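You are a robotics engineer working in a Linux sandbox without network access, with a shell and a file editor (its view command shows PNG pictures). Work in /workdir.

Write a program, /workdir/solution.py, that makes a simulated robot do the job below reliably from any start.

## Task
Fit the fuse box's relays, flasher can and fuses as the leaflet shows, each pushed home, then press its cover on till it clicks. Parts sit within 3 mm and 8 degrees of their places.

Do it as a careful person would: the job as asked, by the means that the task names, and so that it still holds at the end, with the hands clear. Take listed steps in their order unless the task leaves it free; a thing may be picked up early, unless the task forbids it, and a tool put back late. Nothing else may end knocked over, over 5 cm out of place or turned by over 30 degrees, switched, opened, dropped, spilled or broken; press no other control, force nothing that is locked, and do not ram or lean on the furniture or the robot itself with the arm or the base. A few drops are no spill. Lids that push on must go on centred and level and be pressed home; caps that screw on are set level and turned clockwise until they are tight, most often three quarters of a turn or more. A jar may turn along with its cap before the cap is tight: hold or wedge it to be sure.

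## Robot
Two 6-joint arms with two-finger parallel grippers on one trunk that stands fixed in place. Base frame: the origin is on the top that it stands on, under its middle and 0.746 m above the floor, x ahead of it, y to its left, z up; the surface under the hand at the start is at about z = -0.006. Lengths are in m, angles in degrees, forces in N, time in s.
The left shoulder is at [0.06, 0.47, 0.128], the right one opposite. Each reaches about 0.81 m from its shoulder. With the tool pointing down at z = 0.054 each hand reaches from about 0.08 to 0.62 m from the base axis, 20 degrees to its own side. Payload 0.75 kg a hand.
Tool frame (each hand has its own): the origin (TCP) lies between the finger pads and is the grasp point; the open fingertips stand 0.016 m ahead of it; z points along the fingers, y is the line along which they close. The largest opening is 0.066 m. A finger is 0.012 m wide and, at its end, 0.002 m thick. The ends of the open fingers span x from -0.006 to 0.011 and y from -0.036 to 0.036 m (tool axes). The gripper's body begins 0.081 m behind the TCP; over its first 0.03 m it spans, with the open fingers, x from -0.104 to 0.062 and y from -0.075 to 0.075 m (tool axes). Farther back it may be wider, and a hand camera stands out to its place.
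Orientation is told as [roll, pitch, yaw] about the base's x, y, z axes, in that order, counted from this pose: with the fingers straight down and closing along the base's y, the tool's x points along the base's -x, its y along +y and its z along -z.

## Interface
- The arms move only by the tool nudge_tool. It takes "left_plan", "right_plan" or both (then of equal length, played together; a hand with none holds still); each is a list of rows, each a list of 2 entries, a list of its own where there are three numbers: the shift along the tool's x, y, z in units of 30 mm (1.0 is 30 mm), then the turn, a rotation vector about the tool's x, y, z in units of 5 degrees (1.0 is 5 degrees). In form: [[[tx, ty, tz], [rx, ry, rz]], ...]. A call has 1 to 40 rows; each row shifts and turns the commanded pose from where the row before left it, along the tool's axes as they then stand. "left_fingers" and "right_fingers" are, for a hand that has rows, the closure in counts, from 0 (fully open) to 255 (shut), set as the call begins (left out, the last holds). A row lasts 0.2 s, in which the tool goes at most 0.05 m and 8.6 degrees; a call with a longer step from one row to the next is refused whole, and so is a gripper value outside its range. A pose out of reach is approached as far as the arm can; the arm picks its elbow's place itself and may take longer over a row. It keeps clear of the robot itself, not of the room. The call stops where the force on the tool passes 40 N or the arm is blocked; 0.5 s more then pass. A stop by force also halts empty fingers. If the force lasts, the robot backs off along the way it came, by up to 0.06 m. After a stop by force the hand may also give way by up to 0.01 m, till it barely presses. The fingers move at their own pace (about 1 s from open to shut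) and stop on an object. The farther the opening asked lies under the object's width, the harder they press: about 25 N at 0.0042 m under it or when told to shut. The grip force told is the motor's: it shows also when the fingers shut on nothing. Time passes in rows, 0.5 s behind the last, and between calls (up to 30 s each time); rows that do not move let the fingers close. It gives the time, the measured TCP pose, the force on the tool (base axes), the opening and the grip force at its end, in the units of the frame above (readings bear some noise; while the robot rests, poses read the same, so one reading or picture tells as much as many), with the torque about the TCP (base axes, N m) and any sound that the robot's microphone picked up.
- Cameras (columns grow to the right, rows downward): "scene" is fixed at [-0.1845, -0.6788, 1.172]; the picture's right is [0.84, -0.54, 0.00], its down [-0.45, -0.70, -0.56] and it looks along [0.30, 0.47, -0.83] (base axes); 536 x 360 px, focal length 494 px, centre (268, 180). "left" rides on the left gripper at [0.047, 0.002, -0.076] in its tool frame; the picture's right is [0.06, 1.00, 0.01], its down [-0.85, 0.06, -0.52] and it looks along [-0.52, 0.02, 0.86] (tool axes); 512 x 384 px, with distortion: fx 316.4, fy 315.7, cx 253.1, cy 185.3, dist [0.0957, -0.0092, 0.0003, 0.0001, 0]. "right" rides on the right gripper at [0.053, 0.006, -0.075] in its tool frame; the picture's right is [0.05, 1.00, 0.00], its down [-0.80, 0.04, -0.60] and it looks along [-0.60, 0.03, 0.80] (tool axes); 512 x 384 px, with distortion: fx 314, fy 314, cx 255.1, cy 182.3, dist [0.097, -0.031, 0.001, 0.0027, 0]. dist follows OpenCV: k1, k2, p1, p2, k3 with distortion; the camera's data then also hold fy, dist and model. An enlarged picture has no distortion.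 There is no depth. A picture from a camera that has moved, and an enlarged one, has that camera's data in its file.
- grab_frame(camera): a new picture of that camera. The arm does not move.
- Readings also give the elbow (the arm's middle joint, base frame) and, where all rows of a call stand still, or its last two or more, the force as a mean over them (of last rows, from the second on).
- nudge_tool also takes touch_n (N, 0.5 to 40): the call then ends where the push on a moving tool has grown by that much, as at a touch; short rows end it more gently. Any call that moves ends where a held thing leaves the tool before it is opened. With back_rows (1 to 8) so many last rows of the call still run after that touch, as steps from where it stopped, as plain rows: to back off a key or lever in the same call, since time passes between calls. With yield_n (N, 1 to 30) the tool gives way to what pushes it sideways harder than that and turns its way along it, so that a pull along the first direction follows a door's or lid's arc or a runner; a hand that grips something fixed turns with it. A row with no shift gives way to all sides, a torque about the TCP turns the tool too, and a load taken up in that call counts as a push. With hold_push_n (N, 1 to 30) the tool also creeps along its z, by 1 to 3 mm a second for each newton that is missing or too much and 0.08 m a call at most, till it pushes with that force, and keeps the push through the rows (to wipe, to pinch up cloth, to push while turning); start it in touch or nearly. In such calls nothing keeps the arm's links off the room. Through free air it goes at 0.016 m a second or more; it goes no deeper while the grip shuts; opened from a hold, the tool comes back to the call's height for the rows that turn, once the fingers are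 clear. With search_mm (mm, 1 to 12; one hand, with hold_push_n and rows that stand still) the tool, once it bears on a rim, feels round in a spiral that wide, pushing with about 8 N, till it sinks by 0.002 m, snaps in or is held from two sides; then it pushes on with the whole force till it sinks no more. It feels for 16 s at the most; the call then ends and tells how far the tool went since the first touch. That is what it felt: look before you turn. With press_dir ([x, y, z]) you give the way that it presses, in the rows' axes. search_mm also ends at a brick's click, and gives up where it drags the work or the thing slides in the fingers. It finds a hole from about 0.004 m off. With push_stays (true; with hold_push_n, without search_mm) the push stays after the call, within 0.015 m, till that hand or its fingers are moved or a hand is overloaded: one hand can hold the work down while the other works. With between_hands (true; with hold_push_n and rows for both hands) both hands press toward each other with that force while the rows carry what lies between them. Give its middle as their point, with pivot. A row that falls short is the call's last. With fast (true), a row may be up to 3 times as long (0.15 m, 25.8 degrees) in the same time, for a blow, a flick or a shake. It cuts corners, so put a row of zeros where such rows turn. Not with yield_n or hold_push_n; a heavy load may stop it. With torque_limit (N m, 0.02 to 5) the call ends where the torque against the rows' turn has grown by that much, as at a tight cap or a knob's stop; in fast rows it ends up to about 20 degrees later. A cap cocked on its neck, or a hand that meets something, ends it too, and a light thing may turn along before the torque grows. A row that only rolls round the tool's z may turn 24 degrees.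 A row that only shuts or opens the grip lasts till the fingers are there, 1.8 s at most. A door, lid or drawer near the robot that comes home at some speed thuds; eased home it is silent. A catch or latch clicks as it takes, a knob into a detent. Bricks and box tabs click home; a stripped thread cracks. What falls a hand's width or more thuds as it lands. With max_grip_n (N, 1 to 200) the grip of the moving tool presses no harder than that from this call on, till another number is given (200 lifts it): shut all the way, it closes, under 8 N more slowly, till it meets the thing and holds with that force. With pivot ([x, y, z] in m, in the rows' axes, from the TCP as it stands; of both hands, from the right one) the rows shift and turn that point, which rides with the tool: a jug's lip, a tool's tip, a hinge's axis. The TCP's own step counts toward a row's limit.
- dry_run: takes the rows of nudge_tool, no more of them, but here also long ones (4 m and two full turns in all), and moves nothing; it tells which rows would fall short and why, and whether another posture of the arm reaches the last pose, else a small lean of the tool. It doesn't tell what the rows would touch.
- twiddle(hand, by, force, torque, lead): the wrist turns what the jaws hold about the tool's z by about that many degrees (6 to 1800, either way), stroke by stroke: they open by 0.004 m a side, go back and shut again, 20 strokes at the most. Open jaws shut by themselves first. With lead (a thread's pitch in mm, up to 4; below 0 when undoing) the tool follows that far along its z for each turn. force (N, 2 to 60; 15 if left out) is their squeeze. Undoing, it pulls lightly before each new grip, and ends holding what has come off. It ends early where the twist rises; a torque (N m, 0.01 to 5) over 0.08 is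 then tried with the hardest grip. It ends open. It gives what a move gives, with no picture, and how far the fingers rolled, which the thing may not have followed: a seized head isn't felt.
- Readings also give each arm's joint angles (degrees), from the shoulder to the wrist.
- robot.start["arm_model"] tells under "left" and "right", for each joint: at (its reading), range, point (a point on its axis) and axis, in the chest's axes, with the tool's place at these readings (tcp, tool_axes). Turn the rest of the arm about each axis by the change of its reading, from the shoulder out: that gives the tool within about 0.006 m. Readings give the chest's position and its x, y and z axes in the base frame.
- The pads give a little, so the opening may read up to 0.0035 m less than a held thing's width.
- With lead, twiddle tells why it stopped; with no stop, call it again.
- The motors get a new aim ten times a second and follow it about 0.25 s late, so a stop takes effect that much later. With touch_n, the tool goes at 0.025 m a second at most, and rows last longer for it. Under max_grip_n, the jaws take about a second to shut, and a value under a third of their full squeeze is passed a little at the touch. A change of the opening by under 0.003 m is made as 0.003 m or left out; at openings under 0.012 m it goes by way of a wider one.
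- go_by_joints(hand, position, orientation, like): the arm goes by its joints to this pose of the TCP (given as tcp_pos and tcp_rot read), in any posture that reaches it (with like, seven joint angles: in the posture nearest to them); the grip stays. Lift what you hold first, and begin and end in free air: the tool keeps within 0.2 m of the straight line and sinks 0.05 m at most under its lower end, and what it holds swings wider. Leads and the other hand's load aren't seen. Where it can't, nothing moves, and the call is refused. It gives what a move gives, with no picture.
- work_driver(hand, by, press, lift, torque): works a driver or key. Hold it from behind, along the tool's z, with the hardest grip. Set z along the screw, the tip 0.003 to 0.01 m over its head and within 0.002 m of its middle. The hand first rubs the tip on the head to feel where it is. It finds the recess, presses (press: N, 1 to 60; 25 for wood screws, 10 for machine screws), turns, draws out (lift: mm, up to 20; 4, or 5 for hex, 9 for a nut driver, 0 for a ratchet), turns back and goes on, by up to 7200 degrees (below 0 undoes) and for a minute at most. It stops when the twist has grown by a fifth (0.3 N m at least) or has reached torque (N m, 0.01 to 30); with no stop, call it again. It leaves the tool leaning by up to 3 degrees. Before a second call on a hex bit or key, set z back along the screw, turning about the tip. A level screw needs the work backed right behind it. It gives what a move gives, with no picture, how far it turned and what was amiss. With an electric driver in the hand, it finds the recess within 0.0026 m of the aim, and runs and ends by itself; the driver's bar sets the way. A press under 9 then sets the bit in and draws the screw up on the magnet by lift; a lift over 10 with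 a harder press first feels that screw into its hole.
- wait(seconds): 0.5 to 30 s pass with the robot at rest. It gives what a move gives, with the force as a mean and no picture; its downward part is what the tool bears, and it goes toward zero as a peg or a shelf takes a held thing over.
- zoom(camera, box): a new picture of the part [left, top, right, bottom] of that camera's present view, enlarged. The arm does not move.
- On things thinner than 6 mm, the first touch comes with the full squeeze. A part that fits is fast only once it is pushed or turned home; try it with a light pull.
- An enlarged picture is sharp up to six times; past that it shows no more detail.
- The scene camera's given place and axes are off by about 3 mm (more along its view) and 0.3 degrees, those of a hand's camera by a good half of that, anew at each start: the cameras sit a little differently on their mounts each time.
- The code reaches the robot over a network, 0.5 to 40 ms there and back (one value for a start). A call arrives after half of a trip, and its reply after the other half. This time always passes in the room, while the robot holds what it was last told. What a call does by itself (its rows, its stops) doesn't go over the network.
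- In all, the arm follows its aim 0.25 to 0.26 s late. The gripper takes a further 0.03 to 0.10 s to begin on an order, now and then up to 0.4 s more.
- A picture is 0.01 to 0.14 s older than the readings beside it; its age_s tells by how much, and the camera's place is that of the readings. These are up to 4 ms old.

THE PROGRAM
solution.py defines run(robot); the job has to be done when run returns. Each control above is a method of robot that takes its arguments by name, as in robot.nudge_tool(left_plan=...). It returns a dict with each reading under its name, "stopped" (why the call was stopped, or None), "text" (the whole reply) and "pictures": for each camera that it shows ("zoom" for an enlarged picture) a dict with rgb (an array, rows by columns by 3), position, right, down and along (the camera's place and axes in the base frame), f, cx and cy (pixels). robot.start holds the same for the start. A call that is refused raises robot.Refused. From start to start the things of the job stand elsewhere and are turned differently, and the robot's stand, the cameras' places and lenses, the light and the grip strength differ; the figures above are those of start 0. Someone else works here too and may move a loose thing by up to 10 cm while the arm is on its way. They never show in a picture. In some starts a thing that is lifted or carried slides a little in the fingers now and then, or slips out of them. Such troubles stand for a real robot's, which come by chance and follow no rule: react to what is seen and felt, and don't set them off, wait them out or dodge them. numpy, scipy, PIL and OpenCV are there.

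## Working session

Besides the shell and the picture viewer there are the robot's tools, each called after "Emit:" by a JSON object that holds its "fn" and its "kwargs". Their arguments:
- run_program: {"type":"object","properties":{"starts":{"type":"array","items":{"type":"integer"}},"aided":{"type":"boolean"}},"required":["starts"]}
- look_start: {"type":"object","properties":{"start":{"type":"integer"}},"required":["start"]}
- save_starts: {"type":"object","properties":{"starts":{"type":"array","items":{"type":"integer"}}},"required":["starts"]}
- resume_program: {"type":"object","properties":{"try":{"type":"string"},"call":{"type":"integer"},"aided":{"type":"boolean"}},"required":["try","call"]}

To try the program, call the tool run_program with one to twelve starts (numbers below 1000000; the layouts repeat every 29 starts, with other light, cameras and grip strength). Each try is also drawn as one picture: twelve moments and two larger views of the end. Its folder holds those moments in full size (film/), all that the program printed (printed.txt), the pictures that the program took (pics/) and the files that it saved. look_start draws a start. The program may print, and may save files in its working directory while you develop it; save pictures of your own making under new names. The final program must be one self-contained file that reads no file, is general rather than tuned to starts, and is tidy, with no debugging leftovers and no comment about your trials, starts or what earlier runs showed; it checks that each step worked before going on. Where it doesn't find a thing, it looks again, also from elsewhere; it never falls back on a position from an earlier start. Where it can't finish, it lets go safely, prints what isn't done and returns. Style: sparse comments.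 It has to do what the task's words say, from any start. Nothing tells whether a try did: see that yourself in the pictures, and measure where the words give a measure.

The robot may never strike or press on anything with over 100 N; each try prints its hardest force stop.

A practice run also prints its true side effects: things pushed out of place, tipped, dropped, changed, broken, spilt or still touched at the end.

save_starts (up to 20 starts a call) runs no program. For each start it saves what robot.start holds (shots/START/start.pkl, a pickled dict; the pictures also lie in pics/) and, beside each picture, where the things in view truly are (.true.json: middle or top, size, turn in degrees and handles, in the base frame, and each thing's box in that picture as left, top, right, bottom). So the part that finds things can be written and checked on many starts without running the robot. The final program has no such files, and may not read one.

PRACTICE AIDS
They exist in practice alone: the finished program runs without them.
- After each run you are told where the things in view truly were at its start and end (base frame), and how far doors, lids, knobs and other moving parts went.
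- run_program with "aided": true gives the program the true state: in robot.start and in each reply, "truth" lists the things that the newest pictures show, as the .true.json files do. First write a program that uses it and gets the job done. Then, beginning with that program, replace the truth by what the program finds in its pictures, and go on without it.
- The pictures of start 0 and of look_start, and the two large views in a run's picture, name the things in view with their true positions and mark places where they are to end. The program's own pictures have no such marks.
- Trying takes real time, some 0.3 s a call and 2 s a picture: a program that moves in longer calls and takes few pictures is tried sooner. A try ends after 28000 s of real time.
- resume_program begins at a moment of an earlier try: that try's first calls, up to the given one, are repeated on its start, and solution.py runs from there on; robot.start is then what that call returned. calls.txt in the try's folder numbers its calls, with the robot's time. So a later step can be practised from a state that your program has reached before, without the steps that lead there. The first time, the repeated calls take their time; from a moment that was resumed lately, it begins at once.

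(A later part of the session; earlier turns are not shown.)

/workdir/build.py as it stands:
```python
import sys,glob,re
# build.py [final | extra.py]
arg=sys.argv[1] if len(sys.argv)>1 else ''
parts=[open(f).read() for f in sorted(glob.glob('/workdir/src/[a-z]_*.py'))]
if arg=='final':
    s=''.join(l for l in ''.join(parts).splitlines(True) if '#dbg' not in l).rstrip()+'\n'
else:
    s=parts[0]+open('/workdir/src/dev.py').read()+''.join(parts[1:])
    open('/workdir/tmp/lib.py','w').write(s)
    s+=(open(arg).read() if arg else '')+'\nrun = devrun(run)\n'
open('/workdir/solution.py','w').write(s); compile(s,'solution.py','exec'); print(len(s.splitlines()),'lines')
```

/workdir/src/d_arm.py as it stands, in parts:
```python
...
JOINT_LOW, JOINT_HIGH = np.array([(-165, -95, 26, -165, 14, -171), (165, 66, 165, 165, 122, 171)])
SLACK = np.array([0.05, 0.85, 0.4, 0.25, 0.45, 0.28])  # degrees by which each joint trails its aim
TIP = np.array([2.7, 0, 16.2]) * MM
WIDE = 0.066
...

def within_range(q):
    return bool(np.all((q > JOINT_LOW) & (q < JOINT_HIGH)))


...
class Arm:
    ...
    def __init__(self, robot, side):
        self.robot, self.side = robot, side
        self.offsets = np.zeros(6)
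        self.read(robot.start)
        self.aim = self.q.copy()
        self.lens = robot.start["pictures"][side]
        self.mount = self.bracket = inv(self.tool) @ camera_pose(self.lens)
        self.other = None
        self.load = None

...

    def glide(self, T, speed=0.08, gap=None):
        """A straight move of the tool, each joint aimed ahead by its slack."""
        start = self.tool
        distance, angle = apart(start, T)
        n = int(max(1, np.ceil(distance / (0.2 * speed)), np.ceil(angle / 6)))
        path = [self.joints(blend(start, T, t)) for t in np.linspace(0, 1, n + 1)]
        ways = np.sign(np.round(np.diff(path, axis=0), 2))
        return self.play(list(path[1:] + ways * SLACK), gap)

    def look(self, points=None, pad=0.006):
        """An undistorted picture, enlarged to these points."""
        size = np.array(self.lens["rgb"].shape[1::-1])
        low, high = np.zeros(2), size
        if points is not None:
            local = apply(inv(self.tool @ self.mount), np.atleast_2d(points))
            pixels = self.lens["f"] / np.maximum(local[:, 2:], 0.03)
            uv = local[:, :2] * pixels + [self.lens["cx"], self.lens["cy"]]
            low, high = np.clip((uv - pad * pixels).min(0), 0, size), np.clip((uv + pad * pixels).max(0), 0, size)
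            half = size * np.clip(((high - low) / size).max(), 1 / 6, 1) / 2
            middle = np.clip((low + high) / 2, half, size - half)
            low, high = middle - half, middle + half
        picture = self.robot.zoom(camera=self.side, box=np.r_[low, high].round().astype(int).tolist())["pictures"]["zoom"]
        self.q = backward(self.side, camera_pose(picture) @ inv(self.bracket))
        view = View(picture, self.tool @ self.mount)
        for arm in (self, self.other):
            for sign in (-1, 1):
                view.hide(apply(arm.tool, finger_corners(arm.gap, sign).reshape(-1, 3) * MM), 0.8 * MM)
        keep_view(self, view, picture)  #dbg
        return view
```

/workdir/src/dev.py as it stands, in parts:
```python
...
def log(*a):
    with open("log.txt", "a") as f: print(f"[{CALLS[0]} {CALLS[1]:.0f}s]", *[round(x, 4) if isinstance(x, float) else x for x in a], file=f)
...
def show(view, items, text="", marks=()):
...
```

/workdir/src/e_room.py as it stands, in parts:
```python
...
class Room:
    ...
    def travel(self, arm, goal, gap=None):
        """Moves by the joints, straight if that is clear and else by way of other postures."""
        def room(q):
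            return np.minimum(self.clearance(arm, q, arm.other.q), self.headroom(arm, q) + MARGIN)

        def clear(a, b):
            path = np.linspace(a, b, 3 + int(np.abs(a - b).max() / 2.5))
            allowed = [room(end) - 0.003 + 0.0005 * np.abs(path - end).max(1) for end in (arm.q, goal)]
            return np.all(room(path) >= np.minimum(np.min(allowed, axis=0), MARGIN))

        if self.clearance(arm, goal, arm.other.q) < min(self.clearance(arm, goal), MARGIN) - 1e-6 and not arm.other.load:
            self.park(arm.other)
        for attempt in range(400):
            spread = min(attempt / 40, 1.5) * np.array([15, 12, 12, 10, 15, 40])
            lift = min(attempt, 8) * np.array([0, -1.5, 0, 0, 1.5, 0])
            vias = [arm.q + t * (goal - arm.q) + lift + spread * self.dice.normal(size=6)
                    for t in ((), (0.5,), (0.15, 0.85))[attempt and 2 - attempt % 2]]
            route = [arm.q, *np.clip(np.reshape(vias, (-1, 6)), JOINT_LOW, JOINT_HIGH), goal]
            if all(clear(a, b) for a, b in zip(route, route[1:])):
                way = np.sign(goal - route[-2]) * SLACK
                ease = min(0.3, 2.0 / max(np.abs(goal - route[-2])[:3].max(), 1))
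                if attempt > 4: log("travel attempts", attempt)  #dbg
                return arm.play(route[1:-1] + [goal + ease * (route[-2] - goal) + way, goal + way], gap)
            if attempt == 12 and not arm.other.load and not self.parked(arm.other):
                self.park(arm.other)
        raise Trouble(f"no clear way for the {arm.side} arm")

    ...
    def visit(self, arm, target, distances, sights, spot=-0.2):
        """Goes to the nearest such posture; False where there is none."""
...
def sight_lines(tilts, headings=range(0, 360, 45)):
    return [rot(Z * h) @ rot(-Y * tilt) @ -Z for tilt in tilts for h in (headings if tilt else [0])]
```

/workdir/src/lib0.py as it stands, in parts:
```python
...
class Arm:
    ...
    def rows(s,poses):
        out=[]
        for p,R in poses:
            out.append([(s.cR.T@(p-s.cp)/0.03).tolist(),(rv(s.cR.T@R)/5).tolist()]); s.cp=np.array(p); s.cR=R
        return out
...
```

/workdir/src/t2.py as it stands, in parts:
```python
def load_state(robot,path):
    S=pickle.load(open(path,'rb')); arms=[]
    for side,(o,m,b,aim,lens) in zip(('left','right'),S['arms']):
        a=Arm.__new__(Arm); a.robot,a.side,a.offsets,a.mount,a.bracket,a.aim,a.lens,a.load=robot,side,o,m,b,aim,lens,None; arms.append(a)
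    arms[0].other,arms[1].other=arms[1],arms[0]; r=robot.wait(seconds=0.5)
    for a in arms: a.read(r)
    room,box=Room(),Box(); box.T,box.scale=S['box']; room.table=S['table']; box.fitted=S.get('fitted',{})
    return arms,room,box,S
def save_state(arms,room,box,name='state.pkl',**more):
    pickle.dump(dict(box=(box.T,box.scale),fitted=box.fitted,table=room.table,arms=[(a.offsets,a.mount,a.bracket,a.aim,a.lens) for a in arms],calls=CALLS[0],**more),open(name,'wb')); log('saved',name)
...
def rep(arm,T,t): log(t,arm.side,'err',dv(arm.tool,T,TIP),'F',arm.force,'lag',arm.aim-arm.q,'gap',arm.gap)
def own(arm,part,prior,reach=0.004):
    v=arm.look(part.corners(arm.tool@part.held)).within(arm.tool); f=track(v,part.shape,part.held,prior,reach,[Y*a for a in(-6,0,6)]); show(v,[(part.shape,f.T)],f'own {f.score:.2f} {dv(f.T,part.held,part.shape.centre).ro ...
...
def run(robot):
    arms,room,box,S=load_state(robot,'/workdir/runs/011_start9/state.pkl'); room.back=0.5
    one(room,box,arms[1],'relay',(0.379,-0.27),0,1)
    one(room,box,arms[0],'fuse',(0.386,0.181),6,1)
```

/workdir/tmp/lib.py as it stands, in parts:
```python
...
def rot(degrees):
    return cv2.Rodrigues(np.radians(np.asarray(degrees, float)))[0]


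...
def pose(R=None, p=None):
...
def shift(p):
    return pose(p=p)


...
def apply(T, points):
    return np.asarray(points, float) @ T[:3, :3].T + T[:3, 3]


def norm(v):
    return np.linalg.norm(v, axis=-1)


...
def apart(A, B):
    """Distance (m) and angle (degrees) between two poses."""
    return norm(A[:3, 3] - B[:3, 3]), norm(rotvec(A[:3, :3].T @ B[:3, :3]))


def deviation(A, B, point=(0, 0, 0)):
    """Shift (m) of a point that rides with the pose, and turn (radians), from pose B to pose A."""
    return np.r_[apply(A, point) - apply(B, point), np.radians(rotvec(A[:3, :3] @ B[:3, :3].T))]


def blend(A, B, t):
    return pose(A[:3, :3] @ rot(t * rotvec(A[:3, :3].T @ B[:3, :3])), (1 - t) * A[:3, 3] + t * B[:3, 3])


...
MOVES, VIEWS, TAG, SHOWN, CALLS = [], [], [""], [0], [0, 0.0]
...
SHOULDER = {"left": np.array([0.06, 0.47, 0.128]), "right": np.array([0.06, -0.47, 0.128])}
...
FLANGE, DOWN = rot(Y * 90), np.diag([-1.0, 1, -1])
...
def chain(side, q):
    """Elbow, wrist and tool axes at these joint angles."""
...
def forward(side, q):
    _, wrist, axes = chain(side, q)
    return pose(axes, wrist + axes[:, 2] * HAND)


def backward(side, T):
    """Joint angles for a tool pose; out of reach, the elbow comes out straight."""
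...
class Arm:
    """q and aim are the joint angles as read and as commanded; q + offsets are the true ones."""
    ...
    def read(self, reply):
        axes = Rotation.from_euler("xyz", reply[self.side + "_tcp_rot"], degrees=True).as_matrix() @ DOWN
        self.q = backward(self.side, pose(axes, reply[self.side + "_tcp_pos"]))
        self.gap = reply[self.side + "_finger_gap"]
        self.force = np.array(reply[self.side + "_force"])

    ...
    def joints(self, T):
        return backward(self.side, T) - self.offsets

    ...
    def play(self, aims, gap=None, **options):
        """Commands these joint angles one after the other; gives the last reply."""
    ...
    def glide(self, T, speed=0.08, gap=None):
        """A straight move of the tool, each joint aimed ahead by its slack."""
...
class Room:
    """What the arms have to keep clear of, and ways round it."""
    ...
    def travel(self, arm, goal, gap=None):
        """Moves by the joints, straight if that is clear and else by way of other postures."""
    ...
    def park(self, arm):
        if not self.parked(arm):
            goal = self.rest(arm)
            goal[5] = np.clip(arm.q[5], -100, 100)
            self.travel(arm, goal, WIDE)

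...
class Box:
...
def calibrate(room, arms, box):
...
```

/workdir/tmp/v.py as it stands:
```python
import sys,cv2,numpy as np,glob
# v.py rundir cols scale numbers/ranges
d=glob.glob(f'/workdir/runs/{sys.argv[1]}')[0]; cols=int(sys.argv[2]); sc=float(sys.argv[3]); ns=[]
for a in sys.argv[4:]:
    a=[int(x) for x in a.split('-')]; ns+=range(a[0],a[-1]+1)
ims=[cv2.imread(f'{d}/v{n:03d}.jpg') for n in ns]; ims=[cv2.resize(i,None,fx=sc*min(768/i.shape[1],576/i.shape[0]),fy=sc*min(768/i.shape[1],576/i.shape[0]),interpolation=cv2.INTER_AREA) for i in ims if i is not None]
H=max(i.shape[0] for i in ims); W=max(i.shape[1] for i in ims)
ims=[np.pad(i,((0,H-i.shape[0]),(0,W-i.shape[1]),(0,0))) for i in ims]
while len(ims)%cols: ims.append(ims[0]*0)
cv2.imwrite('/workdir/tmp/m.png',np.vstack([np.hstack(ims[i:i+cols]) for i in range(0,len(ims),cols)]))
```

View /workdir/tmp/m.png

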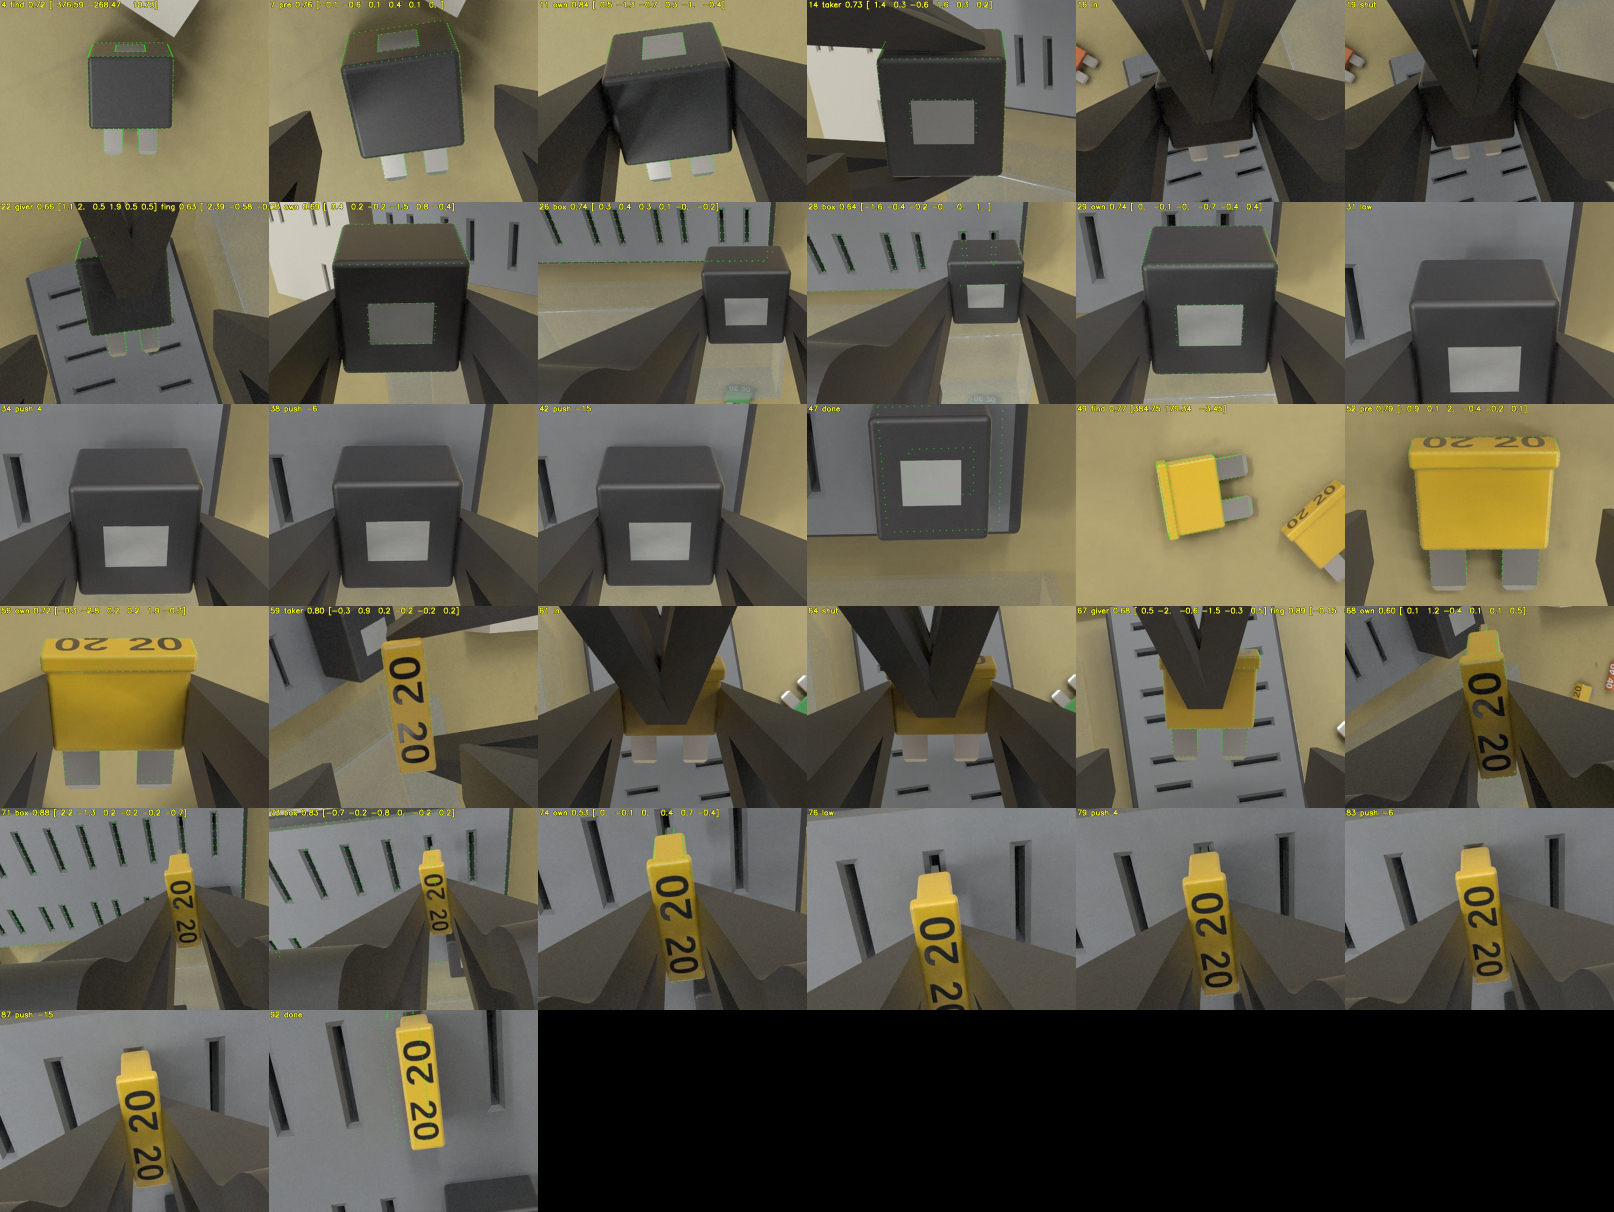

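```bash
cd /workdir && python - <<'EOF'
exec(open('tmp/lib.py').read())
D=pickle.load(open('runs/012_start9/data.pkl','rb'))['moves']
print(D[20]['reply']['text'])
def jac(side,q): return np.array([deviation(forward(side,q+d),forward(side,q))/np.radians(0.01) for d in np.eye(6)*0.01]).T
for m in D:
    if m['tag']!='insert': continue
    s=m['side']; W=np.r_[m['reply'][s+'_force'],m['reply'][s+'_wrist_torque']]
    print(s,m['q'],'lag',m['aims'][-1]-m['q'],'tau',-jac(s,m['q']).T@W)
EOF
cat > src/t3.py <<'EOF'
def run(robot):
    arms=[Arm(robot,s) for s in ('left','right')]; arms[0].other,arms[1].other=arms[1],arms[0]
    room=Room(); room.back=0.47; rng=np.random.default_rng(0)
    for A in arms:
        room.park(A.other); sg=np.sign(SHOULDER[A.side][1])
        for k,y in enumerate((0.2,0.05,-0.05)):
            T=pose(rot(Z*rng.uniform(-30,30))@DOWN,(0.22,y*sg,0.09)); TAG[0]='travel'; room.travel(A,A.joints(shift(Z*0.05)@T))
            TAG[0]='glide'; A.glide(T)
            g=A.joints(T)
            for name,prof,size in (('slow',(1,1,.7,.4,.2,0),2.5),('fast',(1,1,.5,0),2.5)):
                for rep in range(4):
                    TAG[0]=name; lead=rng.choice([-1,1],6)*size*np.array([.4,1,.7,.6,.7,.6]) if rep%2==0 else -lead
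                    A.play([g+lead*a for a in prof])
                    if name=='slow':
                        TAG[0]='step'
                        for a in (0.1,0.2): A.play([g-lead*a])
            TAG[0]='dither'
            for rep in range(2): A.play([g+(1-2*rep)*np.array([.5,1.5,.8,.6,.9,.6])*a for a in (1,-.9,.8,-.7,.6,-.5,.4,-.3,0)])
EOF
python build.py src/t3.py
```

```text
clock: 112.3
left_tcp_pos: [0.2658, 0.0623, 0.0558]
left_tcp_rot: [-0.2, -0.3, 15.1]
left_force: [-1.2, 3.8, 18.1]
left_wrist_torque: [0.33, 0.26, -0.08]
left_finger_gap: 0.0252
left_gripper_force: 32.8
left_joint angles: [63.3, 25.0, 0.0, 88.4, -0.2, 66.4, 78.5]
left_elbow: [0.1411, 0.3092, 0.375]
right_tcp_pos: [0.2603, -0.3515, 0.2181]
right_tcp_rot: [0.5, 0.9, -69.1]
right_force: [3.5, 2.2, 0.9]
right_wrist_torque: [0.11, -0.13, 0.01]
right_finger_gap: 0.066
right_gripper_force: 0.1
right_joint angles: [29.9, -24.3, 0.0, 115.9, 0.8, 87.8, 98.9]
right_elbow: [-0.0, -0.505, 0.426]
left joints allow a turn about the tool's z of: [250.0, -90.0]
chest position: [0.0, 0.0, 0.1278]
chest axes: [[1.0, 0.0, 0.0001], [0.0, 1.0, 0.0], [-0.0001, 0.0, 1.0]]
left [-63.16  21.07  80.43   0.13  79.6  -77.98] lag [-0.1   0.24 -0.59 -0.22  0.26  0.14] tau [-0.34  0.49 -1.26 -0.09 -1.15 -0.02]
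left [-63.17  24.04  86.5    0.1   70.36 -77.6 ] lag [ 0.02  0.19  0.37 -0.54 -0.45  0.21] tau [0.21 0.6  0.8  0.06 0.22 0.  ]
left [-63.32  24.77  87.66   0.02  68.18 -79.03] lag [-0.1   0.25  0.41 -0.47 -0.23 -0.16] tau [-0.31  1.37  1.31 -0.21  0.25 -0.01]
left [-63.33  24.79  87.84   0.19  67.75 -78.9 ] lag [-0.05  0.6   0.66 -0.38 -0.59 -0.03] tau [ 0.03  3.43  1.79  0.02 -0.37 -0.05]
left [-63.33  24.91  88.19   0.28  67.15 -78.64] lag [-0.04  0.77  0.65 -0.46 -0.63 -0.31] tau [-0.43  4.93  2.81 -0.22 -0.35 -0.12]
left [-63.29  24.98  88.3    0.26  66.87 -78.59] lag [-0.09  1.01  0.86 -0.43 -0.98 -0.39] tau [-0.2   6.62  3.15 -0.05 -0.91 -0.07]
left [-63.33  24.96  88.49   0.28  66.3  -78.54] lag [-0.04  1.27  0.9  -0.44 -0.88 -0.46] tau [-0.21  7.57  3.33 -0.08 -1.18 -0.08]
left [-63.33  25.11  88.62   0.26  65.91 -78.53] lag [-0.04  1.36  0.99 -0.41 -0.96 -0.48] tau [-0.34  8.13  3.74 -0.1  -1.09 -0.05]
left [-63.27  25.06  88.97   0.21  65.42 -78.56] lag [-0.1   1.66  0.87 -0.36 -0.94 -0.47] tau [-0.51  8.28  4.23 -0.16 -0.78 -0.07]
left [-63.3   25.09  89.03   0.3   65.22 -78.62] lag [-0.07  1.88  1.03 -0.44 -1.2  -0.42] tau [-0.35  9.31  3.76 -0.08 -1.56 -0.11]
left [-63.22  25.16  89.03   0.21  64.75 -78.51] lag [-0.15  2.05  1.24 -0.35 -1.19 -0.55] tau [-0.63 10.71  4.84 -0.18 -1.48 -0.1 ]
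left [-63.27  25.19  88.97   0.34  64.86 -78.61] lag [-0.01 -0.07  0.07 -0.04 -0.06 -0.02] tau [ 0.56  1.61  0.75  0.51 -0.02  0.02]
left [-63.25  25.12  89.07   0.69  64.87 -78.63] lag [-0.04 -0.   -0.03 -0.39 -0.07 -0.  ] tau [-0.2  -0.08 -0.15 -0.02  0.03  0.01]
left [-63.31  20.62  81.08   0.78  78.04 -78.17] lag [ 0.07 -1.11 -0.87 -0.55  0.49  0.46] tau [ 0.18 -0.86 -0.41  0.06  0.22  0.  ]
left [-63.32  20.59  81.     0.58  78.18 -77.73] lag [ 0.07 -1.08 -0.79 -0.34  0.35  0.03] tau [ 0.53 -1.23 -0.4   0.13  0.4  -0.02]
right [72.49 41.66 47.33 -0.92 92.78 62.76] lag [ 0.13 -0.36  0.58  0.25 -0.19  0.18] tau [ 0.17  0.46 -1.39  0.02 -1.64 -0.02]
right [72.43 42.38 56.46 -0.72 82.6  63.53] lag [-0.08 -0.18  1.15  0.34 -0.55  0.06] tau [0.17 1.05 0.84 0.13 0.18 0.01]
right [72.49 42.32 58.73 -1.37 80.06 63.45] lag [ 0.09 -1.45  0.67  0.32 -0.24 -0.38] tau [ 0.33  1.46  2.63  0.    1.59 -0.06]
right [72.48 42.15 59.09 -1.36 79.66 63.65] lag [ 0.04  0.66  0.86  0.57 -0.62 -0.28] tau [-0.02  4.86  1.07  0.02 -1.52 -0.04]
right [72.52 42.56 59.11 -1.27 79.5  64.07] lag [ 0.    0.45  1.25  0.46 -1.08 -0.7 ] tau [ 0.49  4.72  1.46  0.06 -1.21 -0.11]
right [72.53 42.49 59.56 -1.27 78.9  64.1 ] lag [-0.02  0.72  1.2   0.47 -1.08 -0.72] tau [-0.1   7.64  3.7  -0.04 -0.65 -0.08]
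right [72.48 42.45 59.94 -1.27 78.33 64.05] lag [ 0.04  0.92  1.11  0.47 -0.96 -0.66] tau [-0.06  6.38  3.03 -0.1  -0.58 -0.09]
right [72.48 42.61 60.13 -1.28 77.99 64.06] lag [ 0.03  0.93  1.2   0.47 -1.07 -0.67] tau [ 0.45  8.68  4.18  0.12 -0.68 -0.04]
right [72.48 42.55 60.25 -1.28 77.7  64.06] lag [ 0.03  1.16  1.36  0.47 -1.23 -0.66] tau [ 0.38  8.89  3.95  0.07 -1.02 -0.04]
right [72.47 42.31 60.7  -1.28 77.05 64.07] lag [ 0.03  1.58  1.17  0.47 -1.01 -0.66] tau [-0.43 10.33  5.12 -0.26 -0.66 -0.04]
right [72.48 42.17 60.96 -1.29 76.7  64.08] lag [ 0.02  1.9   1.17  0.47 -1.11 -0.66] tau [ 0.59 12.45  5.81  0.21 -1.08 -0.07]
right [72.51 42.32 60.63 -1.33 76.97 64.21] lag [-0.04 -0.15  0.27  0.02 -0.23 -0.18] tau [-0.01 -0.47 -1.93 -0.04 -1.39 -0.06]
right [72.53 42.34 60.79 -1.33 76.79 64.24] lag [-0.06 -0.17  0.11  0.02 -0.05 -0.2 ] tau [-0.22  0.17  0.16 -0.08  0.05 -0.02]
right [72.64 40.44 49.74 -1.52 90.41 63.85] lag [-0.12 -1.21 -0.66  0.22  0.39 -0.29] tau [ 0.17 -1.65 -0.86 -0.    0.13 -0.  ]
right [72.63 40.47 49.31 -1.65 90.63 63.83] lag [-0.1  -1.24 -0.23  0.36  0.17 -0.27] tau [-0.31  0.42  1.74 -0.18  1.48 -0.03]
923 lines
```

Emit:
{"fn": "run_program", "kwargs": {"starts": [9,2]}}

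```text
start 9: the program ran to its end; ended at 158 s after 122 calls; force stops 0; side effects: none; picture: runs/013_start9/film.png
truly, at the start (base frame, m): fuse box middle [0.25, -0.016, 0.01], turned -82.0 degrees; red fuse middle [0.055, 0.093, -0.001], turned 22.0 degrees; yellow fuse middle [0.386, 0.181, -0.001], turned 119.0 degrees; yellow fuse middle [0.451, -0.003, -0.001], turned -148.0 degrees; green fuse middle [0.16, -0.044, -0.001], turned -46.0 degrees; blue fuse middle [0.161, -0.147, -0.001], turned 119.0 degrees; orange fuse middle [0.144, 0.087, -0.001], turned -36.0 degrees; green fuse middle [0.442, 0.089, -0.001], turned -1.0 degrees; yellow fuse middle [0.385, 0.233, -0.001], turned 63.0 degrees; orange fuse middle [0.384, 0.295, -0.001], turned 73.0 degrees; black relay middle [0.379, -0.27, 0.009], turned -47.0 degrees; white relay middle [0.284, -0.336, 0.009], turned 166.0 degrees; black relay middle [0.478, -0.091, 0.009], turned -123.0 degrees; flasher can middle [0.204, -0.294, 0.009], turned -34.0 degrees; black relay middle [0.138, -0.241, 0.009], turned -46.0 degrees; fuse box cover middle [0.363, 0.014, 0.025], turned -81.0 degrees
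truly, at the end (base frame, m):

start 2: the program ran to its end; ended at 157 s after 122 calls; force stops 0; side effects: none; picture: runs/013_start2/film.png
truly, at the start (base frame, m): fuse box middle [0.27, -0.031, 0.009], turned -98.0 degrees; red fuse middle [0.115, 0.083, -0.002], turned -79.0 degrees; yellow fuse middle [0.109, -0.02, -0.002], turned 33.0 degrees; yellow fuse middle [0.03, 0.108, -0.002], turned -147.0 degrees; green fuse middle [0.432, 0.172, -0.002], turned 61.0 degrees; blue fuse middle [0.104, 0.158, -0.002], turned -79.0 degrees; orange fuse middle [0.387, 0.111, -0.002], turned -100.0 degrees; green fuse middle [0.193, 0.301, -0.002], turned -50.0 degrees; yellow fuse middle [0.371, 0.25, -0.002], turned -135.0 degrees; orange fuse middle [0.325, 0.341, -0.002], turned 13.0 degrees; black relay middle [0.049, -0.21, 0.008], turned 159.0 degrees; white relay middle [0.134, 0.031, 0.008], turned 15.0 degrees; black relay middle [0.437, -0.261, 0.008], turned -92.0 degrees; flasher can middle [0.251, -0.343, 0.009], turned 136.0 degrees; black relay middle [0.415, -0.325, 0.008], turned 111.0 degrees; fuse box cover middle [0.396, -0.042, 0.025], turned -101.0 degrees
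truly, at the end (base frame, m): fuse box middle [0.27, -0.031, 0.009], turned -98.0 degrees; red fuse middle [0.115, 0.083, -0.002], turned -79.0 degrees; yellow fuse middle [0.109, -0.02, -0.002], turned 33.0 degrees; yellow fuse middle [0.03, 0.108, -0.002], turned -147.0 degrees; green fuse middle [0.432, 0.172, -0.002], turned 61.0 degrees; blue fuse middle [0.104, 0.158, -0.002], turned -79.0 degrees; orange fuse middle [0.387, 0.111, -0.002], turned -100.0 degrees; green fuse middle [0.193, 0.301, -0.002], turned -50.0 degrees; yellow fuse middle [0.371, 0.25, -0.002], turned -135.0 degrees; orange fuse middle [0.325, 0.341, -0.002], turned 13.0 degrees; black relay middle [0.049, -0.21, 0.008], turned 159.0 degrees; white relay middle [0.134, 0.031, 0.008], turned 15.0 degrees; black relay middle [0.437, -0.261, 0.008], turned -92.0 degrees; flasher can middle [0.251, -0.343, 0.009], turned 136.0 degrees; black relay middle [0.415, -0.325, 0.008], turned 111.0 degrees; fuse box cover middle [0.396, -0.042, 0.025], turned -101.0 degrees
```

```bash
cd /workdir && cat > tmp/a1.py <<'EOF'
exec(open('tmp/lib.py').read())
def jac(side,q): return np.array([deviation(forward(side,q+d),forward(side,q))/np.radians(0.01) for d in np.eye(6)*0.01]).T
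for r in ('013_start9','013_start2'):
  D=pickle.load(open(f'runs/{r}/data.pkl','rb'))['moves']
  for s in ('left','right'):
    M=[m for m in D if m['side']==s]
    for i,m in enumerate(M):
        A=[M[i-1]['aims'][-1]]+list(m['aims']); m['way']=np.sign(A[-1]-A[-2]); m['lag']=A[-1]-m['q']
        m['tau']=-jac(s,m['q']).T@np.r_[m['reply'][s+'_force'],m['reply'][s+'_wrist_torque']]
    for tag in ('slow','step','fast','dither'):
        L=np.array([m['lag'] for m in M if m['tag']==tag and m['aims'][-1][1]>-15]); W=np.array([m['way'] for m in M if m['tag']==tag and m['aims'][-1][1]>-15])
        c=np.array([np.linalg.lstsq(np.c_[W[:,j]*0+1,W[:,j]],L[:,j],rcond=None)[0] for j in range(6)])
        print(r[-2:],s[0],tag[:4],'off',c[:,0],'half',c[:,1],'sd',(L-c[:,0]-c[:,1]*W).std(0))
    if r[-1]=='9' and s=='left':
        for m in M[22:38]: print(m['tag'],m['way'],m['lag'],m['tau'])
EOF
python tmp/a1.py
```

```text
t9 l slow off [-0.02 -0.47 -0.12 -0.53  0.04  0.09] half [0.16 0.7  0.34 0.15 0.13 0.14] sd [0.08 0.33 0.14 0.11 0.18 0.17]
t9 l step off [-0.02 -0.47 -0.1  -0.51  0.03  0.14] half [0.14 0.72 0.31 0.14 0.16 0.19] sd [0.07 0.37 0.17 0.13 0.2  0.1 ]
t9 l fast off [-0.04 -0.31 -0.31 -0.48  0.08  0.06] half [0.08 0.73 0.58 0.17 0.29 0.12] sd [0.12 0.35 0.17 0.1  0.16 0.26]
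t9 l dith off [ 0.01 -0.41 -0.06 -0.41 -0.03  0.07] half [-0.03  0.01  0.09  0.03  0.06 -0.02] sd [0.07 0.44 0.23 0.12 0.12 0.17]
slow [-1. -1. -1.  1.  1. -1.] [-0.13 -1.34 -0.33 -0.43 -0.14  0.08] [ 0.24 -1.06 -0.34  0.17  0.35  0.02]
step [-1. -1. -1.  1.  1. -1.] [-0.24 -1.27 -0.49 -0.33  0.05  0.04] [-0.74 -1.08 -0.45 -0.23  0.2   0.01]
step [-1. -1. -1.  1.  1. -1.] [-0.19 -1.33 -0.42 -0.16 -0.07  0.03] [-0.4  -1.79 -1.12 -0.11  0.11  0.03]
slow [ 1.  1.  1. -1. -1.  1.] [ 0.19  0.5  -0.03 -0.71  0.14  0.5 ] [-0.09  0.98  0.84 -0.07  0.03  0.02]
step [ 1.  1.  1. -1. -1.  1.] [ 0.15  0.44  0.02 -0.5   0.17  0.4 ] [ 0.36  0.87  0.82  0.11  0.08 -0.01]
step [ 1.  1.  1. -1. -1.  1.] [ 0.22  0.22  0.29 -0.68 -0.06  0.53] [-0.04  0.49  0.21 -0.03 -0.07 -0.02]
slow [ 1. -1.  1.  1.  1.  1.] [ 0.27 -1.19  0.32 -0.56  0.27  0.44] [-0.31 -0.1   1.73 -0.06  1.43  0.06]
step [ 1. -1.  1.  1.  1.  1.] [ 0.16 -1.02  0.02 -0.42  0.5   0.38] [-0.39  0.22  1.99 -0.14  1.43  0.  ]
step [ 1. -1.  1.  1.  1.  1.] [ 0.03 -1.05  0.08 -0.27  0.56  0.3 ] [0.13 0.36 2.19 0.12 1.54 0.08]
slow [-1.  1. -1. -1. -1. -1.] [-0.14  0.24 -0.57 -0.79 -0.33  0.19] [-0.   -0.79 -2.13 -0.05 -1.28 -0.  ]
step [-1.  1. -1. -1. -1. -1.] [-0.15  0.33 -0.52 -0.85 -0.36  0.11] [ 0.17 -0.58 -1.84  0.   -1.16 -0.03]
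step [-1.  1. -1. -1. -1. -1.] [-0.14  0.29 -0.45 -0.78 -0.44 -0.  ] [-0.06 -0.54 -1.91 -0.06 -1.25 -0.04]
fast [ 1.  1.  1.  1.  1. -1.] [-0.13  0.33  0.25 -0.31  0.23 -0.45] [-0.06  0.39  0.53  0.01  0.27 -0.02]
fast [-1. -1. -1. -1. -1.  1.] [-0.36 -1.23 -0.78 -0.6  -0.07  0.  ] [-0.4  -1.14 -0.71 -0.23 -0.08  0.  ]
fast [-1. -1.  1. -1. -1.  1.] [-0.05 -1.07  0.04 -0.82 -0.05  0.4 ] [-0.28  0.25  2.18 -0.17  1.38 -0.02]
fast [ 1.  1. -1.  1.  1. -1.] [ 0.2   0.47 -0.83 -0.38  0.31  0.11] [-0.02 -0.78 -2.14  0.07 -1.11  0.02]
t9 r slow off [-0.05 -0.36  0.15  0.27 -0.13 -0.17] half [0.18 0.72 0.28 0.14 0.31 0.23] sd [0.08 0.4  0.35 0.14 0.22 0.19]
t9 r step off [-0.03 -0.37  0.16  0.29 -0.16 -0.14] half [0.14 0.72 0.28 0.17 0.34 0.17] sd [0.11 0.4  0.33 0.17 0.23 0.19]
t9 r fast off [-0.13 -0.35  0.18  0.33 -0.15 -0.27] half [0.15 0.8  0.42 0.22 0.27 0.18] sd [0.08 0.44 0.27 0.1  0.19 0.16]
t9 r dith off [-0.1  -0.66  0.44  0.22 -0.32 -0.16] half [ 0.02 -0.07  0.08  0.02 -0.03  0.02] sd [0.08 0.59 0.43 0.14 0.2  0.08]
t2 l slow off [-0.01 -0.45 -0.   -0.43 -0.13  0.1 ] half [0.17 0.79 0.35 0.18 0.21 0.13] sd [0.09 0.36 0.21 0.13 0.2  0.13]
t2 l step off [-0.   -0.48  0.06 -0.46 -0.15  0.14] half [0.18 0.77 0.17 0.14 0.15 0.18] sd [0.1  0.35 0.26 0.14 0.26 0.14]
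t2 l fast off [ 0.04 -0.37 -0.2  -0.48  0.14  0.12] half [0.16 0.87 0.23 0.13 0.14 0.15] sd [0.08 0.36 0.33 0.13 0.24 0.15]
t2 l dith off [ 0.03 -0.5  -0.11 -0.48 -0.02  0.18] half [-0.03 -0.08 -0.13  0.04  0.15 -0.06] sd [0.05 0.41 0.2  0.12 0.19 0.12]
t2 r slow off [-0.11 -0.25  0.08  0.37 -0.12 -0.19] half [0.18 0.82 0.49 0.2  0.16 0.17] sd [0.12 0.46 0.33 0.2  0.24 0.13]
t2 r step off [-0.08 -0.24  0.05  0.29 -0.1  -0.15] half [0.18 0.79 0.44 0.16 0.22 0.14] sd [0.15 0.45 0.31 0.21 0.24 0.22]
t2 r fast off [-0.14 -0.27  0.12  0.35 -0.15 -0.27] half [0.21 0.84 0.57 0.16 0.26 0.26] sd [0.07 0.46 0.32 0.18 0.28 0.17]
t2 r dith off [-0.12 -0.45  0.25  0.3  -0.16 -0.19] half [-0.02 -0.13 -0.04 -0.02  0.14  0.06] sd [0.1  0.46 0.33 0.15 0.25 0.14]
```

```bash
cd /workdir && cat > tmp/a2.py <<'EOF'
exec(open('tmp/lib.py').read())
def jac(side,q): return np.array([deviation(forward(side,q+d),forward(side,q))/np.radians(0.01) for d in np.eye(6)*0.01]).T
def height(s,q):
    e,w,R=chain(s,q); return 9.81*(0.9*e[2]+0.41*w[2]+0.75*(w+R@[-0.008,0,0.09])[2])
def grav(s,q): return np.array([(height(s,q-d)-height(s,q+d))/np.radians(0.2) for d in np.eye(6)*0.1])
for r,st in (('013_start9',9),('013_start2',2),('011_start9',9),('011_start17',17)):
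  D=pickle.load(open(f'runs/{r}/data.pkl','rb'))['moves']; S=pickle.load(open(f'shots/{st}/start.pkl','rb'))
  for s in ('left','right'):
    M=[m for m in D if m['side']==s and m['last']]; rows=[];y=[];p0=np.array(S[s+'_tcp_pos'])
    for i,m in enumerate(M):
        A=[M[i-1]['aims'][-1]]+list(m['aims']); way=np.sign(A[-1]-A[-2])*(m['tag']!='dither'); J=jac(s,m['q']); p=forward(s,m['q'])[:3,3]-p0
        E=np.eye(6); E[:3,3:]=-np.cross(np.eye(3),p); E=E*np.repeat([1e-3,1/57.3],3)
        rows.append(np.c_[np.degrees(np.linalg.solve(J,E)),np.diag(grav(s,m['q']))[:,1:5],-np.diag(way)]); y.append(m['q']-A[-1])
    A=np.vstack(rows); y=np.concatenate(y); x=np.linalg.solve(A.T@A+1e-3*np.eye(16),A.T@y)
    q0=backward(s,pose(Rotation.from_euler('xyz',S[s+'_tcp_rot'],degrees=True).as_matrix()@DOWN,p0))
    print(r,s[0],S[s+'_tcp_rot'],'D',x[:6],'g',x[6:10],'h',x[10:],'sd',(y-A@x).reshape(-1,6).std(0))
EOF
python tmp/a2.py; python - <<'EOF'
import pickle
for s in range(0,12):
    S=pickle.load(open(f'/workdir/shots/{s}/start.pkl','rb')); print(S['left_tcp_rot'],S['right_tcp_rot'],S['left_force'],end=' | ')
EOF
```

```text
013_start9 l [0.6, 0.7, -0.2] D [ 0.78  0.24  5.03 -0.5  -0.73 -0.04] g [0.14 0.11 0.38 0.84] h [0.13 0.72 0.43 0.14 0.22 0.17] sd [0.09 0.22 0.25 0.12 0.22 0.18]
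013_start9 r [-0.6, 0.3, 0.3] D [ 0.22  0.59  8.51  0.91 -0.74 -0.03] g [ 0.16  0.16  1.24 -1.2 ] h [0.14 0.72 0.31 0.16 0.31 0.18] sd [0.11 0.19 0.26 0.12 0.2  0.17]
013_start2 l [0.6, 0.6, -0.2] D [ 0.42  0.07  4.31 -0.32 -0.55 -0.01] g [ 0.12  0.09 -0.97 -2.81] h [0.17 0.81 0.25 0.13 0.16 0.16] sd [0.09 0.23 0.28 0.12 0.24 0.15]
013_start2 r [-0.8, 0.6, 0.2] D [-0.94 -0.3   9.38  1.19 -0.5  -0.07] g [ 0.19  0.08 -6.35  4.35] h [0.18 0.8  0.5  0.15 0.24 0.17] sd [0.13 0.24 0.27 0.13 0.22 0.19]
011_start9 l [0.6, 0.7, -0.2] D [ 0.25 -0.95  7.71 -1.18 -1.06 -0.04] g [0.15 0.28 1.09 0.93] h [0.1  0.83 0.7  0.36 0.19 0.14] sd [0.14 0.16 0.33 0.25 0.22 0.27]
011_start9 r [-0.6, 0.3, 0.3] D [ 0.25  0.67  6.97  0.86 -0.71 -0.05] g [0.13 0.13 0.72 0.35] h [0.06 0.64 0.42 0.23 0.29 0.22] sd [0.1  0.2  0.22 0.17 0.08 0.26]
011_start17 l [0.9, 0.5, -0.3] D [-0.58  0.18 13.56 -1.44 -0.85  0.1 ] g [ 0.16  0.23  1.35 -0.22] h [0.11 0.96 0.63 0.21 0.19 0.13] sd [0.1  0.19 0.31 0.2  0.19 0.17]
011_start17 r [-0.5, 0.5, 0.0] D [-0.74 -0.29  1.39  0.06 -0.24 -0.06] g [ 0.08  0.04 -0.18 -0.08] h [0.06 0.35 0.36 0.23 0.27 0.08] sd [0.21 0.18 0.18 0.28 0.27 0.32]
[0.8, 0.5, -0.4] [-0.7, 0.6, 0.2] [0.7, -0.1, -0.6] | [0.6, 0.7, -0.1] [-1.0, 0.5, 0.2] [0.2, 0.0, -0.2] | [0.6, 0.6, -0.2] [-0.8, 0.6, 0.2] [0.3, 0.1, 0.8] | [0.7, 0.6, -0.2] [-0.7, 0.5, 0.2] [-0.5, 0.5, 0.5] | [0.8, 0.6, -0.2] [-0.6, 0.6, 0.3] [-0.2, -0.5, -0.2] | [0.6, 0.5, -0.1] [-1.0, 0.6, 0.3] [-0.5, -0.7, -0.1] | [0.5, 0.5, -0.1] [-0.8, 0.6, 0.3] [0.3, -0.4, 0.6] | [0.8, 0.6, -0.4] [-0.5, 0.6, 0.2] [-0.1, 0.7, 0.0] | [0.7, 0.5, -0.2] [-0.8, 0.5, 0.2] [0.5, 0.1, 0.9] | [0.6, 0.7, -0.2] [-0.6, 0.3, 0.3] [0.6, 0.6, -0.4] | [0.9, 0.6, -0.3] [-0.4, 0.5, 0.1] [0.2, -0.5, -0.1] | [0.7, 0.6, -0.3] [-0.7, 0.6, 0.3] [-0.9, -0.5, 0.6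] | 
```

```bash
cd /workdir && python - <<'EOF'
s=open('src/d_arm.py').read()
s=s.replace('''SLACK = np.array([0.05, 0.85, 0.4, 0.25, 0.45, 0.28])  # degrees by which each joint trails its aim
''','''SLACK = np.array([0.15, 0.76, 0.38, 0.16, 0.24, 0.17])  # degrees by which each joint trails its aim
GIVE = np.array([0.3, 0.145, 0.15, 0.6, 0.6, 2.0])  # degrees per N m
''')
s=s.replace('''def within_range(q):''','''def levers(side, q, point):
    """How a point of the tool shifts (m) and turns (radians) per radian of each joint."""
    here = forward(side, q)
    return np.array([deviation(forward(side, q + d), here, point) for d in np.eye(6) * 0.01]).T / np.radians(0.01)


def sag(side, q):
    """Degrees by which the arm's weight turns each joint."""
    elbow, wrist, axes = chain(side, q + np.r_[np.zeros((1, 6)), np.eye(6) * 0.1])
    energy = 9.81 * (0.9 * elbow + 1.16 * wrist + 0.75 * axes @ [-0.008, 0, 0.09])[:, 2]
    return GIVE * (energy[0] - energy[1:]) / np.radians(0.1)


def within_range(q):''')
s=s.replace('''        self.aim = self.q.copy()
        self.lens''','''        self.aim, self.bias = self.q - sag(side, self.q), np.zeros(6)
        self.lens''')
s=s.replace('''                self.aim = self.q.copy()
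''','''                self.aim, self.bias = self.q - sag(self.side, self.q), np.zeros(6)
''')
a=s.index('    def glide('); b=s.index('    def look(')
s=s[:a]+'''    def steer(self, path, gap=None, free=True):
        """Takes the joints along a path, aiming each ahead by its sag and slack; in free air, learns from the miss."""
        ways = np.sign(np.diff([self.q, *path], axis=0).round(2))
        self.play([q - sag(self.side, q) + self.bias + way * SLACK for q, way in zip(path, ways)], gap)
        if free:
            self.bias += 0.6 * np.clip(path[-1] - self.q, -1.5, 1.5)

    def glide(self, T, speed=0.08, gap=None, free=True):
        start = self.tool
        distance, angle = apart(start, T)
        n = int(max(1, np.ceil(distance / (0.2 * speed)), np.ceil(angle / 6)))
        shares = np.r_[np.arange(1, n), n - 0.3, n] / n
        self.steer([self.joints(blend(start, T, t)) for t in shares], gap, free)

    def trim(self, T, point, tolerance, tries=5):
        """Turns the wrist until lowering the shoulder alone takes a point of the tool to its place in pose T."""
        for attempt in range(tries + 1):
            J = levers(self.side, self.q + self.offsets, point)[[0, 1, 2, 5]]
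            change = np.zeros(6)
            change[3:] = np.linalg.solve(J[:, [1, 3, 4, 5]], deviation(T, self.tool, point)[[0, 1, 2, 5]])[1:]
            miss = J @ change
            log("  trim", miss * [1000, 1000, 1000, 57.3], "height", -deviation(T, self.tool, point)[2] * 1000)  #dbg
            if attempt == tries or (norm(miss[:2]) < tolerance[0] and abs(np.degrees(miss[3])) < tolerance[1]):
                return
            self.steer([self.q + np.degrees(change) * (np.abs(change) > 0.0012)])

    def relax(self, gap=None):
        """Takes the strain off the joints where they stand."""
        self.steer([self.q] * 2, gap, free=False)

    def press(self, T, force, point):
        """Aims so that a point of the tool bears straight down with this force once the tool is at T."""
        q = self.joints(T)
        torque = levers(self.side, q + self.offsets, point)[2] * -force
        aim = q - sag(self.side, q) + self.bias + GIVE * torque + np.clip(torque, -1, 1) * SLACK
        return self.play(list(np.linspace(self.aim, aim, 4)[1:]))

'''+s[b:]
open('src/d_arm.py','w').write(s)
s=open('src/e_room.py').read()
s=s.replace('''                way = np.sign(goal - route[-2]) * SLACK
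''','').replace("return arm.play(route[1:-1] + [goal + ease * (route[-2] - goal) + way, goal + way], gap)","return arm.steer(route[1:-1] + [goal + ease * (route[-2] - goal), goal], gap)")
open('src/e_room.py','w').write(s)
s=open('src/t2.py').read()
open('src/dev.py','a').write(s[:s.index('def own(')].replace("a.load=robot,side,o,m,b,aim,lens,None;","a.load=robot,side,o,m,b,aim,lens,None; a.bias=np.zeros(6);")+'\n\n')
EOF
cat > src/t4.py <<'EOF'
def run(robot):
    arms=[Arm(robot,s) for s in ('left','right')]; arms[0].other,arms[1].other=arms[1],arms[0]
    room,box=Room(),Box()
    calibrate(room,arms,box); save_state(arms,room,box); room.back=0.48
    A=arms[0]; C=pose(rot(Z*-81),(0.361,0.014,room.table)); TAG[0]='cover'
    for tilt,h,d in ((10,-60,0.3),(45,0,0.25),(45,-60,0.25),(58,-20,0.24)):
        if not room.visit(A,C[:3,3]+Z*0.03,(d,),sight_lines((tilt,),(h,)),-0.25): continue
        show(A.look(C[:3,3]+Z*0.03,0.11),[]); show(A.look(C[:3,3]+Z*0.052,0.035),[]); show(A.look(apply(C,[-0.095,-0.04,0.015]),0.03),[])
    room.visit(A,apply(box.T,[-0.095,-0.04,0]),(0.2,),sight_lines((50,),(0,-20)),-0.25); show(A.look(apply(box.T,[-0.095,-0.04,-0.005]),0.02),[]);show(A.look(apply(box.T,[0,-0.044,-0.005]),0.03),[])
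EOF
python build.py src/t4.py
```

```text
969 lines
```

Emit:
{"fn": "run_program", "kwargs": {"starts": [9]}}

```text
start 9: the program ran to its end; ended at 92 s after 55 calls; force stops 0; side effects: none; picture: runs/014_start9/film.png
truly, at the start (base frame, m): fuse box middle [0.25, -0.016, 0.01], turned -82.0 degrees; red fuse middle [0.055, 0.093, -0.001], turned 22.0 degrees; yellow fuse middle [0.386, 0.181, -0.001], turned 119.0 degrees; yellow fuse middle [0.451, -0.003, -0.001], turned -148.0 degrees; green fuse middle [0.16, -0.044, -0.001], turned -46.0 degrees; blue fuse middle [0.161, -0.147, -0.001], turned 119.0 degrees; orange fuse middle [0.144, 0.087, -0.001], turned -36.0 degrees; green fuse middle [0.442, 0.089, -0.001], turned -1.0 degrees; yellow fuse middle [0.385, 0.233, -0.001], turned 63.0 degrees; orange fuse middle [0.384, 0.295, -0.001], turned 73.0 degrees; black relay middle [0.379, -0.27, 0.009], turned -47.0 degrees; white relay middle [0.284, -0.336, 0.009], turned 166.0 degrees; black relay middle [0.478, -0.091, 0.009], turned -123.0 degrees; flasher can middle [0.204, -0.294, 0.009], turned -34.0 degrees; black relay middle [0.138, -0.241, 0.009], turned -46.0 degrees; fuse box cover middle [0.363, 0.014, 0.025], turned -81.0 degrees
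truly, at the end (base frame, m):
```

```bash
cd /workdir && tail -18 runs/014_start9/log.txt | head -3; python tmp/v.py 014_start9 3 0.66 18-31 2>/dev/null
```

```text
[36 76s] v017 36 calib 0.86 [1.04 0.29]
[36 76s] calib [ 0.39 -8.03  7.44  0.05 -0.06 -0.3  -1.48] [-0.94  0.16 -0.05  2.07  0.12  5.1   0.46  1.79  0.16  0.24  0.1  -0.02] [ 0.41 -0.13 -0.27 -0.37  0.8   0.55 -1.72  2.21 -0.56  0.02 -0.03  0.05] rms [1.07 0.7  0.66 0.89 1.38 0.54] 17 [0.12 0.2  0.12 0.06 0.12 0.17] box [246.62 -15.39  24.04] -82.0596 0.9452 -0.0043
[36 76s] saved state.pkl
```

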